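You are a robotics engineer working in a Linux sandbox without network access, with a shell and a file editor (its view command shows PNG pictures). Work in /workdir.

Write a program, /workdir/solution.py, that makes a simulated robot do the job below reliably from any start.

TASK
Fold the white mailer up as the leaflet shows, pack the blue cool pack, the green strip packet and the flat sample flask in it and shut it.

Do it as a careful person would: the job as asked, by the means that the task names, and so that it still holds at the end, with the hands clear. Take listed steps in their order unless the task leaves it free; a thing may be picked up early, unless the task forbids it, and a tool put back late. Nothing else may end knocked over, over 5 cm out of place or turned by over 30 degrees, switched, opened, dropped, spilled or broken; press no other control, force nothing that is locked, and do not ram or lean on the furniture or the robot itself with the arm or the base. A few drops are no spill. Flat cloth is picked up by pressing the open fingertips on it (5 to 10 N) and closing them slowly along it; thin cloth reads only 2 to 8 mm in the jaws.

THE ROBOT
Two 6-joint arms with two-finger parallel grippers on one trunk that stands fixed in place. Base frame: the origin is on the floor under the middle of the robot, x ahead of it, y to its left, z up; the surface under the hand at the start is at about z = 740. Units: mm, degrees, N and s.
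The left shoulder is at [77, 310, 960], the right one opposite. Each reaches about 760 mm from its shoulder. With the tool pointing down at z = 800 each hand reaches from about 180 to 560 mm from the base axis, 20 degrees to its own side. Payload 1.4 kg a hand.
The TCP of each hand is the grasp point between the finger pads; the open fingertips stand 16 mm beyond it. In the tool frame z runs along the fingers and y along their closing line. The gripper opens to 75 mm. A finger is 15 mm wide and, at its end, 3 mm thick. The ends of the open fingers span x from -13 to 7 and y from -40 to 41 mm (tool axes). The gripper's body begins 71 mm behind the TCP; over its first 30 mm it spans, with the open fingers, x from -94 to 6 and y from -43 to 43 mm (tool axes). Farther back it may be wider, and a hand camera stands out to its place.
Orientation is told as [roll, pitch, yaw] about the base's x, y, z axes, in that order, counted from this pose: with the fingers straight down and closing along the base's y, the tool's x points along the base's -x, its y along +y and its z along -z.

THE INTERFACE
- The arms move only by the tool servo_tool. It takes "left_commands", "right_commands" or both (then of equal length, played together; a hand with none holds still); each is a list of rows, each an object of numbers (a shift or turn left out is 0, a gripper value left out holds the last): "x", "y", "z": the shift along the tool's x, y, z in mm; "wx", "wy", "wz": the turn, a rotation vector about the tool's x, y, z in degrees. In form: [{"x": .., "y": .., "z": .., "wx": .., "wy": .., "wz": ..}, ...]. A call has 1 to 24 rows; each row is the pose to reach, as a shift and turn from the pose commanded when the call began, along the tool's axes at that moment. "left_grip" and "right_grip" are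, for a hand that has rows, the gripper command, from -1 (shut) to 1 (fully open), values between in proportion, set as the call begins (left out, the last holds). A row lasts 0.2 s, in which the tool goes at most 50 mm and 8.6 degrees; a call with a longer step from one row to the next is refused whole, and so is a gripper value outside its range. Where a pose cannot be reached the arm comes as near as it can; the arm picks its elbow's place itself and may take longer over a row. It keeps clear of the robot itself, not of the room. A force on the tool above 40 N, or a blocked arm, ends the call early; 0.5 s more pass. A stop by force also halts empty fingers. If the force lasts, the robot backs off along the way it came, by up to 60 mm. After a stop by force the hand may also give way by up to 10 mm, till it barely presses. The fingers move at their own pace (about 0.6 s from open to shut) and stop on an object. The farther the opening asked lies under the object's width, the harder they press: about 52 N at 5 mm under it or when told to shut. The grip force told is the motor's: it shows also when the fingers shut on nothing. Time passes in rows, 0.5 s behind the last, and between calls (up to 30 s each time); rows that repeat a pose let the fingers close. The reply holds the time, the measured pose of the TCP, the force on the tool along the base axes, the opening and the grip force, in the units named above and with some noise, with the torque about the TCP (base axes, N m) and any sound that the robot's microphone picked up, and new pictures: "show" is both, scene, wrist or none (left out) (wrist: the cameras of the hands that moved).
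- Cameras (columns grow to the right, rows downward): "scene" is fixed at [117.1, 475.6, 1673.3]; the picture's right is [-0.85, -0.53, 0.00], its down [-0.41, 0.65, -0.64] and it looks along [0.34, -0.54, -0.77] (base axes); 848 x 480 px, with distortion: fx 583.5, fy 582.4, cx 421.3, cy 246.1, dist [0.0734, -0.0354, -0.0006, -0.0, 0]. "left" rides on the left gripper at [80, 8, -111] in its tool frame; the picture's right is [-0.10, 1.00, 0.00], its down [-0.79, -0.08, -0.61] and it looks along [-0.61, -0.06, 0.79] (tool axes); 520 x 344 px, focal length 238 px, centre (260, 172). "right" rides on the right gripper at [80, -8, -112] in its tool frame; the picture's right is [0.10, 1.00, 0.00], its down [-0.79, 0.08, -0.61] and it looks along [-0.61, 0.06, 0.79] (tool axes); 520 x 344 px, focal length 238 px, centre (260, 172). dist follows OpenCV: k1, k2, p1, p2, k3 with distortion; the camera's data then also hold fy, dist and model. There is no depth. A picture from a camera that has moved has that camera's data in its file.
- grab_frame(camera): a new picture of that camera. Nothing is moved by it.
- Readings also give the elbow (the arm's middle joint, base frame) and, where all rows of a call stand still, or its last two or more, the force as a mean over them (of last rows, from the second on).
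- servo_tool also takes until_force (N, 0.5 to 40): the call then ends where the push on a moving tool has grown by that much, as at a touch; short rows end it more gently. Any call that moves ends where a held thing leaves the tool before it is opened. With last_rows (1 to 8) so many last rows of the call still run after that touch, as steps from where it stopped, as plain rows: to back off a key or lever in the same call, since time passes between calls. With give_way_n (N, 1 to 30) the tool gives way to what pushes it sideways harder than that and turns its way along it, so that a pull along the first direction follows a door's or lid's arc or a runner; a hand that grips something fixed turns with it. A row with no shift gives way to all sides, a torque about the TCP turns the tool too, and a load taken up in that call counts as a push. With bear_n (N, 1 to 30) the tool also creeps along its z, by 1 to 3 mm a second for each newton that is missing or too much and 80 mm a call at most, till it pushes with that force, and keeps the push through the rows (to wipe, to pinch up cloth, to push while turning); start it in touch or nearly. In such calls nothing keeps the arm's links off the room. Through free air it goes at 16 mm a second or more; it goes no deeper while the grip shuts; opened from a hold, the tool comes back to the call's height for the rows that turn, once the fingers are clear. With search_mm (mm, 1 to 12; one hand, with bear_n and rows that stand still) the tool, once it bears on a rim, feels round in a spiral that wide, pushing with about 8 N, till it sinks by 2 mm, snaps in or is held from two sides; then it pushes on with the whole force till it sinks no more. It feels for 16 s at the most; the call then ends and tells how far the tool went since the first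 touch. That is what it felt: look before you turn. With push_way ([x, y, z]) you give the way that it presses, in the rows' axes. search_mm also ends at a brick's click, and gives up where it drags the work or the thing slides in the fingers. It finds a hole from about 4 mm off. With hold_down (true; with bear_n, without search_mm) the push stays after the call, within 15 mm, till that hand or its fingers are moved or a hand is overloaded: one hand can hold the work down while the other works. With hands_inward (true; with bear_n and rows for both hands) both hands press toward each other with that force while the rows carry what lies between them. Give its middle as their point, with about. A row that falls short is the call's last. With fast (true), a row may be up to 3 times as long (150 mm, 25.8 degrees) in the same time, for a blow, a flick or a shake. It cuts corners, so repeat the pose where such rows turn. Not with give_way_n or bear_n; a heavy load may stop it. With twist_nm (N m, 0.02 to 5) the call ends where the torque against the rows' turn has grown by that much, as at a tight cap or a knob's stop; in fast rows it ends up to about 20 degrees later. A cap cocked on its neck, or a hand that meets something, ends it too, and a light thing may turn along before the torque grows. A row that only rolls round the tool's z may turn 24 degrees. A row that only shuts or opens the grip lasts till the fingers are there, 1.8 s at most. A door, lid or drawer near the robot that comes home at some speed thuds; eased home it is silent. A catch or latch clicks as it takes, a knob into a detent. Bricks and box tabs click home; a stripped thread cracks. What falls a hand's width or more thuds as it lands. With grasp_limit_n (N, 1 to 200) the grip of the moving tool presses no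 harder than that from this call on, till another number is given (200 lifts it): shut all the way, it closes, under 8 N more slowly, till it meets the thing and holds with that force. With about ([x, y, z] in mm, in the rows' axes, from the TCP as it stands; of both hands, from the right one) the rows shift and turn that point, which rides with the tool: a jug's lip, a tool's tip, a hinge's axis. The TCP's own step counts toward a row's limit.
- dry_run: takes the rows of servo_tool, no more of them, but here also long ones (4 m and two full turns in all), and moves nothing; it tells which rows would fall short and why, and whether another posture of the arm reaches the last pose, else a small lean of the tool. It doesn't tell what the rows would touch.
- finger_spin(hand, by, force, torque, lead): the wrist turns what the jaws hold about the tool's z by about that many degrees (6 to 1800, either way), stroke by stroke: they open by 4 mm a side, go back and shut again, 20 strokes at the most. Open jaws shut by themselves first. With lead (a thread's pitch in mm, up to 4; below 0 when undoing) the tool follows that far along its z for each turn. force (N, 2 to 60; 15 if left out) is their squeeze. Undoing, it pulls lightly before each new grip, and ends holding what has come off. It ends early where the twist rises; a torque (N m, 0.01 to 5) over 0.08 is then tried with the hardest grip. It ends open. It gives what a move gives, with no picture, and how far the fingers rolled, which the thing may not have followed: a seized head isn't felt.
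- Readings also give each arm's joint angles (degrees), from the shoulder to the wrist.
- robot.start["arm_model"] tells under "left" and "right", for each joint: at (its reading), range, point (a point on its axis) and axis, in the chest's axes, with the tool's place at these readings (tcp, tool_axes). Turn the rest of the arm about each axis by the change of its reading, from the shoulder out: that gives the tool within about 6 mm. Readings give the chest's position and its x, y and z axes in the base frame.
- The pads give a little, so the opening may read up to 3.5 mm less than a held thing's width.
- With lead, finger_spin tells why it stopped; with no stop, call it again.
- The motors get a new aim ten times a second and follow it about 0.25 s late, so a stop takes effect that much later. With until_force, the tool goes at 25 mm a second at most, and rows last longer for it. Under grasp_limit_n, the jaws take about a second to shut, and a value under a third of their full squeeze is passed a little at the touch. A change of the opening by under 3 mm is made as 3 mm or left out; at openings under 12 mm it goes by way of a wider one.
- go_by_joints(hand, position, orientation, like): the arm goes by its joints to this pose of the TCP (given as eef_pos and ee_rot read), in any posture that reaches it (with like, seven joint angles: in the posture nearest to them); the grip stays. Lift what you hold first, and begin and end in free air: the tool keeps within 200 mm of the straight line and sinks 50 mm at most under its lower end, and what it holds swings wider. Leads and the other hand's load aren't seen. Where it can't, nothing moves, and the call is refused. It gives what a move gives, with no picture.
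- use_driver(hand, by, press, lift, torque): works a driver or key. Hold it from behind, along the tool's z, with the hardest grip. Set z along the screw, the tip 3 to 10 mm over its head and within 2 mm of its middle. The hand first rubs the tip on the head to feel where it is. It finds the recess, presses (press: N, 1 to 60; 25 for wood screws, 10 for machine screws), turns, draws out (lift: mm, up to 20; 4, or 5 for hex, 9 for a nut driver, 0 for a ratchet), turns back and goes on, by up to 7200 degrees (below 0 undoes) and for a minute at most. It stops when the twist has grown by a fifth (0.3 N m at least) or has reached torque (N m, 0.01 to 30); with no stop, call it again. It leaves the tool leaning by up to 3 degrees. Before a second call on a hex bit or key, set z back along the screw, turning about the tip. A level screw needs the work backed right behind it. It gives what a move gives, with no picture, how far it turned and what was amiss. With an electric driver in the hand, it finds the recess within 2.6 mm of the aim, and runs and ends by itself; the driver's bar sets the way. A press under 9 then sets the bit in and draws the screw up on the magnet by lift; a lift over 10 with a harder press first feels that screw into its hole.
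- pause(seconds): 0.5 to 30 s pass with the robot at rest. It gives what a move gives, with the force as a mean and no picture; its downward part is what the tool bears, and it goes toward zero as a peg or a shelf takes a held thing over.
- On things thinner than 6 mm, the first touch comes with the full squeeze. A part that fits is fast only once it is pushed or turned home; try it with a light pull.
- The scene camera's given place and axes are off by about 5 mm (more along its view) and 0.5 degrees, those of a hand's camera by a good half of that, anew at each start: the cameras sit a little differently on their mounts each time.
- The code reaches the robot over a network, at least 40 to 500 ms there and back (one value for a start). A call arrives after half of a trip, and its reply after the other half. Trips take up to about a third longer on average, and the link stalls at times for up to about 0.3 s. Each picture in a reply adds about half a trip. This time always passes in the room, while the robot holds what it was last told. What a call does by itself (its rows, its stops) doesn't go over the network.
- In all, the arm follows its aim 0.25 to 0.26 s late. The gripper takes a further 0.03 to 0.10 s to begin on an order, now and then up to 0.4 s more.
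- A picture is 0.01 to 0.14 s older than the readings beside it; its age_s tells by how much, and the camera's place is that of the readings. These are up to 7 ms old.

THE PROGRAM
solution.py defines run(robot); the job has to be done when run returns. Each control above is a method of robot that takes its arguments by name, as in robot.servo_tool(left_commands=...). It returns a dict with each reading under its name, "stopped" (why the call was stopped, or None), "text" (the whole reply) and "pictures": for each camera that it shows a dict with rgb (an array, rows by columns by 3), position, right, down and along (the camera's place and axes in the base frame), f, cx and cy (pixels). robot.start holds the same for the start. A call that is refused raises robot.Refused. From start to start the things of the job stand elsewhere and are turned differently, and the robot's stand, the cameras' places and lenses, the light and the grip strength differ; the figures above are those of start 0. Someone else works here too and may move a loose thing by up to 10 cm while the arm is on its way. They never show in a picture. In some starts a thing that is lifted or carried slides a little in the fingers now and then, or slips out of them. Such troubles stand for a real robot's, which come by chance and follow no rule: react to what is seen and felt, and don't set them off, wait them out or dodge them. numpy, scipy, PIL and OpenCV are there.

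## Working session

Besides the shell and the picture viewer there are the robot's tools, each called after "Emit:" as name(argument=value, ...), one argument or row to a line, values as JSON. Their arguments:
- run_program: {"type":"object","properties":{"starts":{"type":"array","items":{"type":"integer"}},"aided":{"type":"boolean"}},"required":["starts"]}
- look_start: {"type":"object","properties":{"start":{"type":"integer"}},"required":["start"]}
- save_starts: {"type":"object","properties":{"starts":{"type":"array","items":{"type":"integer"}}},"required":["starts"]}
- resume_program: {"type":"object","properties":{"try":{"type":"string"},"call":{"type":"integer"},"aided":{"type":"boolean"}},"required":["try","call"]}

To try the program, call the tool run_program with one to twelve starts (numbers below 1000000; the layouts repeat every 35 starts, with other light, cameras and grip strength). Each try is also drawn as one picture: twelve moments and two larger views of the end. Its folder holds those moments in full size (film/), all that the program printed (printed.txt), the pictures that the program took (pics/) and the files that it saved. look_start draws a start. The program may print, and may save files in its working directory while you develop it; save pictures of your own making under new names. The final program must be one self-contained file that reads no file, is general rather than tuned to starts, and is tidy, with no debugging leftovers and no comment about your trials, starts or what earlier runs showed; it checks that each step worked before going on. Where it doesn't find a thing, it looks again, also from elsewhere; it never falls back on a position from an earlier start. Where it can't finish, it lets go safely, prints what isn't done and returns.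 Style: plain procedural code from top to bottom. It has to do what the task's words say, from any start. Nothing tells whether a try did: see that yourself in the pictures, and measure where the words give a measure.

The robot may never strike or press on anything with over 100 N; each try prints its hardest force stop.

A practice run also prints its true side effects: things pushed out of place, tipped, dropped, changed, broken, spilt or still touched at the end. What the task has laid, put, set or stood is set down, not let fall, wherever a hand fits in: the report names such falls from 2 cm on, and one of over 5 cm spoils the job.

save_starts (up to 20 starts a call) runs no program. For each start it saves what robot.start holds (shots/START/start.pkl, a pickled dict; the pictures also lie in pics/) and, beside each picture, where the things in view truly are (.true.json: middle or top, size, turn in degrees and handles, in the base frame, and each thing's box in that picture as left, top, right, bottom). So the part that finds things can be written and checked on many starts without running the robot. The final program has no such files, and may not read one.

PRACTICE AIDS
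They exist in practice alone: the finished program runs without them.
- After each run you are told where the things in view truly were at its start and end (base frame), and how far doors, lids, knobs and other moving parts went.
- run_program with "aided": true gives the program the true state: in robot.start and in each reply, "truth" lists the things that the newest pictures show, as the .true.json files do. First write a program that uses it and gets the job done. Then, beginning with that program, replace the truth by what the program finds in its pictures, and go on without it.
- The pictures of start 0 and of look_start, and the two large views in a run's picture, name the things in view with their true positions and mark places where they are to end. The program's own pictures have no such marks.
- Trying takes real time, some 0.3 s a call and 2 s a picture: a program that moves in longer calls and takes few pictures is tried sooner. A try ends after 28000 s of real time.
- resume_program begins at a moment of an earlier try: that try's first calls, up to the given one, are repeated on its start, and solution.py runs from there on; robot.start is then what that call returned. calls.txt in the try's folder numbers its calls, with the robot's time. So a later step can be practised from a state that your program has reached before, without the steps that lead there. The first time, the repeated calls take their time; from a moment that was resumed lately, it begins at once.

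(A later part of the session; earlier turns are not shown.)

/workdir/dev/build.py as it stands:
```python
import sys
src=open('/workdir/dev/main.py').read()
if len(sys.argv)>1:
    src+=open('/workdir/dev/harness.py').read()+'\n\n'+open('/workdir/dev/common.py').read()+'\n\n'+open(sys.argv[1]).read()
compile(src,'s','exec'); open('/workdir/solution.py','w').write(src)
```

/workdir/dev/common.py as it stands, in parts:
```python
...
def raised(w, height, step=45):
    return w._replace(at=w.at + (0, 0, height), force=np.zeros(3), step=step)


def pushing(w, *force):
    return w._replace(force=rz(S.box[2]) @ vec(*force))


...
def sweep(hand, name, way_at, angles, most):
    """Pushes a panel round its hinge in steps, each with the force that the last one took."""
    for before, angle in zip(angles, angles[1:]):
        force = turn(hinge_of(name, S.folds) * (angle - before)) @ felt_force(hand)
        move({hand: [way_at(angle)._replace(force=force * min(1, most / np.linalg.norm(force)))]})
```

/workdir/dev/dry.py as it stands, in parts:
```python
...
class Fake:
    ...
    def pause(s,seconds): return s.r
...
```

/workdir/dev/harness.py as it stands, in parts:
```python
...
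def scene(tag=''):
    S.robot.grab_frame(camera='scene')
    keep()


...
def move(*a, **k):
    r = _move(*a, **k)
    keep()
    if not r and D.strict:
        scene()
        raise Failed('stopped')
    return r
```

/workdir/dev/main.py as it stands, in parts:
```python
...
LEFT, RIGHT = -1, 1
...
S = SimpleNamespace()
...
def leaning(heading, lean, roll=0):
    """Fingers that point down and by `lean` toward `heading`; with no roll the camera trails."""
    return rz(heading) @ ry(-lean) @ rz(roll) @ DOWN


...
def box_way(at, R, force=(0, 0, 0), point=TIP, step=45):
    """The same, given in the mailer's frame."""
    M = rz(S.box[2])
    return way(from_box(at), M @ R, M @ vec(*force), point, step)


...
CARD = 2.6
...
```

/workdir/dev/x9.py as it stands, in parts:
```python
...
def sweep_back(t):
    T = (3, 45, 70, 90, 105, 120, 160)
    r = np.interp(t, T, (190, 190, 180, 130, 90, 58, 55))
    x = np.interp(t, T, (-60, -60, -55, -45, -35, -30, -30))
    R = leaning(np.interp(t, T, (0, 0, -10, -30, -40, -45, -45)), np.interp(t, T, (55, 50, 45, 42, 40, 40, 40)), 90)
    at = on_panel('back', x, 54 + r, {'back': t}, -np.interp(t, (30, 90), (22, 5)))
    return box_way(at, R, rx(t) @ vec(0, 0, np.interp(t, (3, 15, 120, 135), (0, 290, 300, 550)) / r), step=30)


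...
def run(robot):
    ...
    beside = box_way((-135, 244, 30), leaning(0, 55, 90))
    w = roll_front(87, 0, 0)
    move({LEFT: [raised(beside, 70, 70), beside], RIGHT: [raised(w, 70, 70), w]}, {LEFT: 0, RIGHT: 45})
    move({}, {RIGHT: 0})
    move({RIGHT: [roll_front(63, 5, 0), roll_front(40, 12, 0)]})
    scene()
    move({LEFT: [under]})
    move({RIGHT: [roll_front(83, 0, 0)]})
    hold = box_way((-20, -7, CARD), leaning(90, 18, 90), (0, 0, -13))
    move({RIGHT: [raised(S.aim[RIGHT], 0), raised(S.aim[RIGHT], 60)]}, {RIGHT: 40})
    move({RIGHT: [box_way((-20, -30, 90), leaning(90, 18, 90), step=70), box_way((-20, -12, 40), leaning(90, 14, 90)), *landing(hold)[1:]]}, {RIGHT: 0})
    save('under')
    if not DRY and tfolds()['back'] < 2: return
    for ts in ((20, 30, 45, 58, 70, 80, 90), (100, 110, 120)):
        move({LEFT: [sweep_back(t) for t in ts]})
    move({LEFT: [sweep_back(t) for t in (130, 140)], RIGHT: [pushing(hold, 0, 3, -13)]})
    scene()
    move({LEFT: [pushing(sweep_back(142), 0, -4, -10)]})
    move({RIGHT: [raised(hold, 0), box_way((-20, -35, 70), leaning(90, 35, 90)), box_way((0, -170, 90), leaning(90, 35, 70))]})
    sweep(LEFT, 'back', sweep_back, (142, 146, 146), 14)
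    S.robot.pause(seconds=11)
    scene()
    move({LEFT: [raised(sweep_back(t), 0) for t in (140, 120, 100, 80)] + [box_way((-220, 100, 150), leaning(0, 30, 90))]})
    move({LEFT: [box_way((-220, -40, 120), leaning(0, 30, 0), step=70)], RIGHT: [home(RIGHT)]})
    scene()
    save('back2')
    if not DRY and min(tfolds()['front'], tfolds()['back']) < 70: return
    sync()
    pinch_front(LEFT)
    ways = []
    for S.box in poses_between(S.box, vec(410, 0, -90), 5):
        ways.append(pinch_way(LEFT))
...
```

```bash
cd /workdir/dev; python - <<'E'
s=open('x9.py').read()
s=s.replace("box_way((-20, -7, CARD), leaning(90, 18, 90), (0, 0, -13))","box_way((-5, -7, CARD), leaning(90, 18, -90), (0, 0, -13))")
s=s.replace("box_way((-20, -30, 90), leaning(90, 18, 90), step=70), box_way((-20, -12, 40), leaning(90, 14, 90))","box_way((-5, -20, 85), leaning(90, 14, -90), step=70), box_way((-5, -10, 40), leaning(90, 14, -90))")
s=s.replace("box_way((-20, -35, 70), leaning(90, 35, 90)), box_way((0, -170, 90), leaning(90, 35, 70))","box_way((-5, -35, 70), leaning(90, 35, -90)), box_way((20, -170, 90), leaning(90, 35, -70))")
s=s.replace("(0, 0, -10, -30, -40, -45, -45)), np.interp(t, T, (55, 50, 45, 42, 40, 40, 40))","(0, 0, -10, -30, -42, -50, -50)), np.interp(t, T, (55, 50, 45, 45, 48, 50, 45))")
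open('x9.py','w').write(s)
E
python build.py x9.py && python dry.py
```

```text
sim time 98.09999999999997 calls 162
```

Emit:
resume_program(
  try="030_start27",
  call=70,
  aided=true,
)

```text
start 27: the program ran to its end; ended at 151 s after 22 calls; force stops 0; side effects: none; picture: runs/032_start27/film.png
truly, at the start (base frame, mm): white mailer middle [361.0, 37.0, 741.0], turned -91.0 degrees; blue cool pack middle [421.0, 439.0, 748.0], turned 39.0 degrees; white mailer inside top [365.0, 37.0, 743.0], turned -91.0 degrees; green strip packet middle [592.0, 240.0, 748.0], turned -155.0 degrees; flat sample flask middle [461.0, -242.0, 750.0], turned 96.0 degrees; white mailer left inner wall middle [364.0, 236.0, 741.0], turned to 0.0 degrees (shut 90.0, open 0.0); white mailer right outer wall middle [359.0, -93.0, 741.0], turned to -0.0 degrees (shut 90.0, open 0.0); white mailer right front ear middle [275.0, -80.0, 741.0], turned to -0.0 degrees (shut 90.0, open 0.0); white mailer right wall top middle [359.0, -128.0, 741.0], turned to 0.0 degrees (shut 90.0, open 0.0); white mailer left wall top middle [363.0, 202.0, 741.0], turned to 0.0 degrees (shut 90.0, open 0.0); white mailer right inner wall middle [358.0, -162.0, 741.0], turned to 0.0 degrees (shut 90.0, open 0.0); white mailer left outer wall middle [363.0, 167.0, 741.0], turned to -0.0 degrees (shut 90.0, open 0.0); white mailer right back ear middle [443.0, -83.0, 741.0], turned to 0.0 degrees (shut 90.0, open 0.0); white mailer front wall middle [276.0, 38.0, 741.0], turned to 0.0 degrees (shut 90.0, open 0.0); white mailer left front ear middle [278.0, 157.0, 741.0], turned to -0.0 degrees (shut 90.0, open 0.0); white mailer left back ear middle [447.0, 155.0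, 741.0], turned to 0.0 degrees (shut 90.0, open 0.0)
truly, at the end (base frame, mm): white mailer middle [367.0, -54.0, 741.0], turned -31.0 degrees; blue cool pack middle [421.0, 439.0, 748.0], turned 39.0 degrees; white mailer inside top [369.0, -51.0, 743.0], turned -31.0 degrees; green strip packet middle [585.0, 261.0, 748.0], turned 176.0 degrees; flat sample flask middle [482.0, -264.0, 750.0], turned 66.0 degrees; white mailer left lid wing middle [332.0, 99.0, 839.0], turned to 0.2 degrees (shut 90.0, open 0.0); white mailer left back ear middle [300.0, 63.0, 770.0], turned to -1.4 degrees (shut 90.0, open 0.0); white mailer left inner wall middle [197.0, 50.0, 742.0], turned to 0.0 degrees (shut 90.0, open 0.0); white mailer left wall top middle [227.0, 32.0, 742.0], turned to -0.0 degrees (shut 90.0, open 0.0); white mailer left outer wall middle [256.0, 14.0, 742.0], turned to 0.0 degrees (shut 90.0, open 0.0); white mailer left front ear middle [233.0, -46.0, 770.0], turned to -5.9 degrees (shut 90.0, open 0.0); white mailer lid middle [426.0, 42.0, 839.0], turned to -23.2 degrees (shut 90.0, open 0.0); white mailer tuck flap middle [455.0, 89.0, 896.0], turned to -0.6 degrees (shut 90.0, open 0.0); white mailer back wall middle [401.0, 2.0, 771.0], turned to 69.6 degrees (shut 90.0, open 0.0); white mailer front wall middle [335.0, -106.0, 772.0], turned to 76.5 degrees (shut 90.0, open 0.0); white mailer right front ear middle [436.0, -170.0, 770.0], turned to -5.8 degrees (shut 90.0, open 0.0)
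truly, parts that move: white mailer left inner wall turns from 90 (shut) to 0 (open) degrees: 0 at the start, 0 to 0 on the way, 0 at the end; white mailer right outer wall turns from 90 (shut) to 0 (open) degrees: -0 at the start, -0 to 0.7 on the way, 0 at the end; white mailer right front ear turns from 90 (shut) to 0 (open) degrees: -0 at the start, -8.4 to -0 on the way, -5.8 at the end; white mailer right wall top turns from 90 (shut) to 0 (open) degrees: 0 at the start, 0 to 0 on the way, -0 at the end; white mailer left wall top turns from 90 (shut) to 0 (open) degrees: 0 at the start, 0 to 0 on the way, -0 at the end; white mailer right inner wall turns from 90 (shut) to 0 (open) degrees: 0 at the start, 0 to 0 on the way, 0 at the end; white mailer left outer wall turns from 90 (shut) to 0 (open) degrees: -0 at the start, -0 to 0.5 on the way, 0 at the end; white mailer right back ear turns from 90 (shut) to 0 (open) degrees: 0 at the start, -5.7 to 0.7 on the way, -1.4 at the end
```

```bash
cd /workdir; cat runs/032_start27/log.txt; ls runs/032_start27/pics
```

```text
[71 115s] L aim[-150    0  110] tip[-148    2  109] f[-1  0  1] w45 | box 403 -9 -47 F=87 lfe=-8 rfe=-8
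[72 117s] L aim[-135  244   30] tip[-137  244   30] f[1 0 0] w0 R aim[ 25 -56  31] tip[ 22 -55  31] f[0 0 0] w45 | box 403 -9 -47 F=87 lfe=-8 rfe=-8
[73 118s] R aim[ 25 -56  31] tip[ 23 -56  29] f[0 0 1] w2 | box 402 -12 -48 F=86 lfe=-8 rfe=-8
[74 119s] R aim[ 25 -77  33] tip[ 25 -83  27] f[0 1 0] w2 | box 400 -21 -49 tilt8 F=49 lfe=-8 rfe=-8
[76 120s] L aim[-60 244  22] tip[-59 246  25] f[0 0 0] w0 | box 403 -23 -50 tilt8 F=50 lfe=-8 rfe=-8
[77 122s] R aim[ 25 -58  31] tip[ 29 -56  32] f[-1  0  0] w2 | box 410 -18 -50 tilt8 F=90 lfe=-6 rfe=-6
[78 123s] R aim[ 25 -58  91] tip[ 26 -57  90] f[0 0 0] w40 | box 410 -18 -50 tilt8 F=87 lfe=-6 rfe=-6
[79 125s] R aim[-5 -7  3] tip[ -5 -10   0] f[  0   0 -13] w0 | box 411 -18 -50 F=86 B=9 Lid=6 lfe=-6 rfe=-6
[79 125s] SAVE under real 40s box 411 -18 -50 F=86 B=9 Lid=6 lfe=-6 rfe=-6
[80 128s] L aim[-45  59 131] tip[-46  54 132] f[ 0 -1  0] w0 | box 412 -18 -51 F=85 B=91 Lid=8 lfe=-6 rfe=-6
[81 130s] L aim[-30  29  54] tip[-25  40  58] f[ 0 -6 -4] w0 | box 412 -18 -51 F=85 B=108 Lid=-15 lfe=-6 rfe=-6
[82 131s] L aim[-30  14  41] tip[-27  14  41] f[-1 -6 -7] w0 R aim[-5 -7  3] tip[-5 -8  0] f[  0   3 -12] w0 | box 412 -18 -51 F=85 B=136 Lid=-55 Tk=-2 lfe=-6 lbe=-3 rfe=-6 rbe=-3
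[84 132s] L aim[-30  13  40] tip[-27  14  38] f[-1 -4 -9] w0 | box 412 -18 -51 F=85 B=138 Lid=-57 Tk=-2 lfe=-6 lbe=-6 rfe=-6 rbe=-6
[85 134s] R aim[  20 -170   90] tip[  22 -169   88] f[ 0 -1  2] w0 | box 389 -32 -41 F=76 B=135 Lid=-26 lfe=-6 rfe=-6
[86 134s] L aim[-30  10  37] tip[-39   2  25] f[-1  0 -4] w0 | box 389 -32 -41 F=76 B=136 Lid=-26 lfe=-6 rfe=-6
[87 135s] L aim[-30  10  37] tip[-39   6  26] f[ 0  1 -2] w0 | box 389 -32 -41 F=76 B=132 Lid=-26 lfe=-6 rfe=-6
[90 149s] L aim[-220  100  150] tip[-218   98  148] f[-1  0  1] w0 | box 367 -54 -31 F=76 B=70 Lid=-23 lfe=-6 rfe=-6
[91 151s] L aim[-220  -40  120] tip[-221  -39  117] f[-1  0  2] w0 R aim[ 128 -274  190] tip[ 126 -277  189] f[0 0 0] w0 | box 367 -54 -31 F=76 B=70 Lid=-23 lfe=-6 rfe=-6
[92 151s] SAVE back2 real 114s box 367 -54 -31 F=76 B=70 Lid=-23 lfe=-6 rfe=-6
093_scene.json
093_scene.png
099_scene.json
099_scene.png
108_scene.json
108_scene.png
115_scene.json
115_scene.png
118_scene.json
118_scene.png
```

```bash
cd /workdir/dev
python - <<'E'
s=open('x9.py').read()
a=s.index("    scene()\n    move({LEFT: [pushing(sweep_back(142)"); b=s.index("    move({LEFT: [box_way((-220, -40, 120)")
s=s[:a]+'''    sweep(LEFT, 'back', sweep_back, (140, 146, 146), 16)
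    scene()
    S.robot.pause(seconds=12)
    move({LEFT: [sweep_back(130)] + [raised(sweep_back(t), 0) for t in (115, 95, 75)] + [box_way((-220, 130, 120), leaning(0, 35, 90))], RIGHT: [hold]})
    move({RIGHT: [raised(hold, 0), box_way((-5, -25, 90), leaning(90, 14, -90))]})
'''+s[b:]
open('x9.py','w').write(s)
E
python build.py x9.py && python dry.py
```

```text
sim time 96.59999999999997 calls 160
```

Emit:
resume_program(
  try="030_start27",
  call=70,
  aided=true,
)

```text
start 27: the program ran to its end; ended at 151 s after 20 calls; force stops 0; side effects: none; picture: runs/033_start27/film.png
truly, at the start (base frame, mm): white mailer middle [361.0, 37.0, 741.0], turned -91.0 degrees; blue cool pack middle [421.0, 439.0, 748.0], turned 39.0 degrees; white mailer inside top [365.0, 37.0, 743.0], turned -91.0 degrees; green strip packet middle [592.0, 240.0, 748.0], turned -155.0 degrees; flat sample flask middle [461.0, -242.0, 750.0], turned 96.0 degrees; white mailer left inner wall middle [364.0, 236.0, 741.0], turned to 0.0 degrees (shut 90.0, open 0.0); white mailer right outer wall middle [359.0, -93.0, 741.0], turned to -0.0 degrees (shut 90.0, open 0.0); white mailer right front ear middle [275.0, -80.0, 741.0], turned to -0.0 degrees (shut 90.0, open 0.0); white mailer right wall top middle [359.0, -128.0, 741.0], turned to 0.0 degrees (shut 90.0, open 0.0); white mailer left wall top middle [363.0, 202.0, 741.0], turned to 0.0 degrees (shut 90.0, open 0.0); white mailer right inner wall middle [358.0, -162.0, 741.0], turned to 0.0 degrees (shut 90.0, open 0.0); white mailer left outer wall middle [363.0, 167.0, 741.0], turned to -0.0 degrees (shut 90.0, open 0.0); white mailer right back ear middle [443.0, -83.0, 741.0], turned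 to 0.0 degrees (shut 90.0, open 0.0); white mailer front wall middle [276.0, 38.0, 741.0], turned to 0.0 degrees (shut 90.0, open 0.0); white mailer left front ear middle [278.0, 157.0, 741.0], turned to -0.0 degrees (shut 90.0, open 0.0); white mailer left back ear middle [447.0, 155.0, 741.0], turned to 0.0 degrees (shut 90.0, open 0.0)
truly, at the end (base frame, mm): white mailer middle [387.0, -42.0, 741.0], turned -34.0 degrees; blue cool pack middle [421.0, 439.0, 748.0], turned 39.0 degrees; white mailer inside top [389.0, -39.0, 743.0], turned -34.0 degrees; green strip packet middle [585.0, 261.0, 748.0], turned 176.0 degrees; flat sample flask middle [482.0, -264.0, 750.0], turned 65.0 degrees; white mailer left inner wall middle [221.0, 69.0, 742.0], turned to 0.0 degrees (shut 90.0, open 0.0); white mailer left lid wing middle [367.0, 126.0, 830.0], turned to 0.2 degrees (shut 90.0, open 0.0); white mailer left wall top middle [250.0, 50.0, 742.0], turned to -0.1 degrees (shut 90.0, open 0.0); white mailer left back ear middle [329.0, 85.0, 764.0], turned to 0.3 degrees (shut 90.0, open 0.0); white mailer left outer wall middle [279.0, 30.0, 742.0], turned to 0.1 degrees (shut 90.0, open 0.0); white mailer left front ear middle [255.0, -25.0, 771.0], turned to -5.9 degrees (shut 90.0, open 0.0); white mailer lid middle [458.0, 65.0, 830.0], turned to 0.5 degrees (shut 90.0, open 0.0); white mailer back wall middle [428.0, 20.0, 766.0], turned to 49.5 degrees (shut 90.0, open 0.0); white mailer tuck flap middle [487.0, 108.0, 891.0], turned to -0.3 degrees (shut 90.0, open 0.0); white mailer front wall middle [355.0, -89.0, 773.0], turned to 85.7 degrees (shut 90.0, open 0.0); white mailer right front ear middle [452.0, -157.0, 771.0], turned to -5.7 degrees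 (shut 90.0, open 0.0)
truly, parts that move: white mailer left inner wall turns from 90 (shut) to 0 (open) degrees: 0 at the start, 0 to 0 on the way, 0 at the end; white mailer right outer wall turns from 90 (shut) to 0 (open) degrees: -0 at the start, -0 to 0.7 on the way, 0.2 at the end; white mailer right front ear turns from 90 (shut) to 0 (open) degrees: -0 at the start, -8.4 to -0 on the way, -5.7 at the end; white mailer right wall top turns from 90 (shut) to 0 (open) degrees: 0 at the start, 0 to 0 on the way, -0 at the end; white mailer left wall top turns from 90 (shut) to 0 (open) degrees: 0 at the start, -0.1 to 0 on the way, -0.1 at the end; white mailer right inner wall turns from 90 (shut) to 0 (open) degrees: 0 at the start, 0 to 0 on the way, 0 at the end; white mailer left outer wall turns from 90 (shut) to 0 (open) degrees: -0 at the start, -0 to 0.5 on the way, 0.1 at the end; white mailer right back ear turns from 90 (shut) to 0 (open) degrees: 0 at the start, 0 to 0.7 on the way, 0.7 at the end
```

```bash
cd /workdir; tail -n +10 runs/033_start27/log.txt | sed 's/ aim\[[^]]*\]//g'; ls runs/033_start27/pics
```

```text
[80 128s] L tip[-45  53 132] f[ 0 -1  0] w0 | box 411 -18 -52 F=86 B=91 Lid=8 lfe=-6 rfe=-6
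[81 130s] L tip[-24  42  55] f[-1 -6 -3] w0 | box 411 -18 -52 F=86 B=107 Lid=-15 lfe=-6 rfe=-6
[82 131s] L tip[-18  48  26] f[ -2 -11  -4] w0 R tip[-6 -8  0] f[  0   3 -12] w0 | box 411 -18 -52 F=86 B=106 Lid=-12 lfe=-6 rfe=-6
[83 131s] L tip[-25  31  22] f[ -4 -13  -2] w0 | box 399 -27 -45 F=86 B=102 Lid=-11 lfe=-6 rfe=-6
[84 132s] L tip[-42   6  22] f[ -3 -12   1] w0 | box 387 -41 -35 F=86 B=99 Lid=-10 lfe=-6 rfe=-6
[87 148s] L tip[-218  129  121] f[-1  0  0] w0 R tip[ -5 -26   0] f[ -1   4 -16] w0 | box 386 -43 -34 F=86 B=50 lfe=-6 rfe=-6
[88 149s] R tip[ -4 -21  91] f[ 0 -1  0] w0 | box 387 -42 -34 F=86 B=50 lfe=-6 rfe=-6
[89 151s] L tip[-220  -39  118] f[-1  0  1] w0 R tip[ 127 -277  188] f[0 0 1] w0 | box 387 -42 -34 F=86 B=50 lfe=-6 rfe=-6
[90 151s] SAVE back2 real 123s box 387 -42 -34 F=86 B=50 lfe=-6 rfe=-6
093_scene.json
093_scene.png
099_scene.json
099_scene.png
110_scene.json
110_scene.png
116_scene.json
116_scene.png
```

```bash
cd /workdir; ls; ls dev; wc -l dev/*.py
```

```text
dev
pics
runs
shots
solution.py
start0
__pycache__
blank.py
build.py
calib.py
cam.py
common.py
d1.py
d2.py
d3.py
dry.py
ex.py
fit.py
g1.py
g2.py
g3.py
g4.py
g5.py
g6.py
g7.py
geo.py
harness.py
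lib.py
main.py
mont.py
srch.py
t1.py
tr.py
x1.py
x2.py
x3.py
x4.py
x5.py
x6.py
x7.py
x8.py
x9.py
z.png
z2.png
     3 dev/blank.py
     5 dev/build.py
    43 dev/calib.py
    18 dev/cam.py
   113 dev/common.py
    14 dev/d1.py
    14 dev/d2.py
    12 dev/d3.py
    45 dev/dry.py
    61 dev/ex.py
    37 dev/fit.py
    17 dev/g1.py
    23 dev/g2.py
    12 dev/g3.py
    13 dev/g4.py
    11 dev/g5.py
    25 dev/g6.py
    19 dev/g7.py
    93 dev/geo.py
   119 dev/harness.py
    78 dev/lib.py
   645 dev/main.py
    15 dev/mont.py
    33 dev/srch.py
    11 dev/t1.py
     8 dev/tr.py
    66 dev/x1.py
    39 dev/x2.py
    42 dev/x3.py
    97 dev/x4.py
    54 dev/x5.py
   111 dev/x6.py
   146 dev/x7.py
    29 dev/x8.py
   135 dev/x9.py
  2206 total
```

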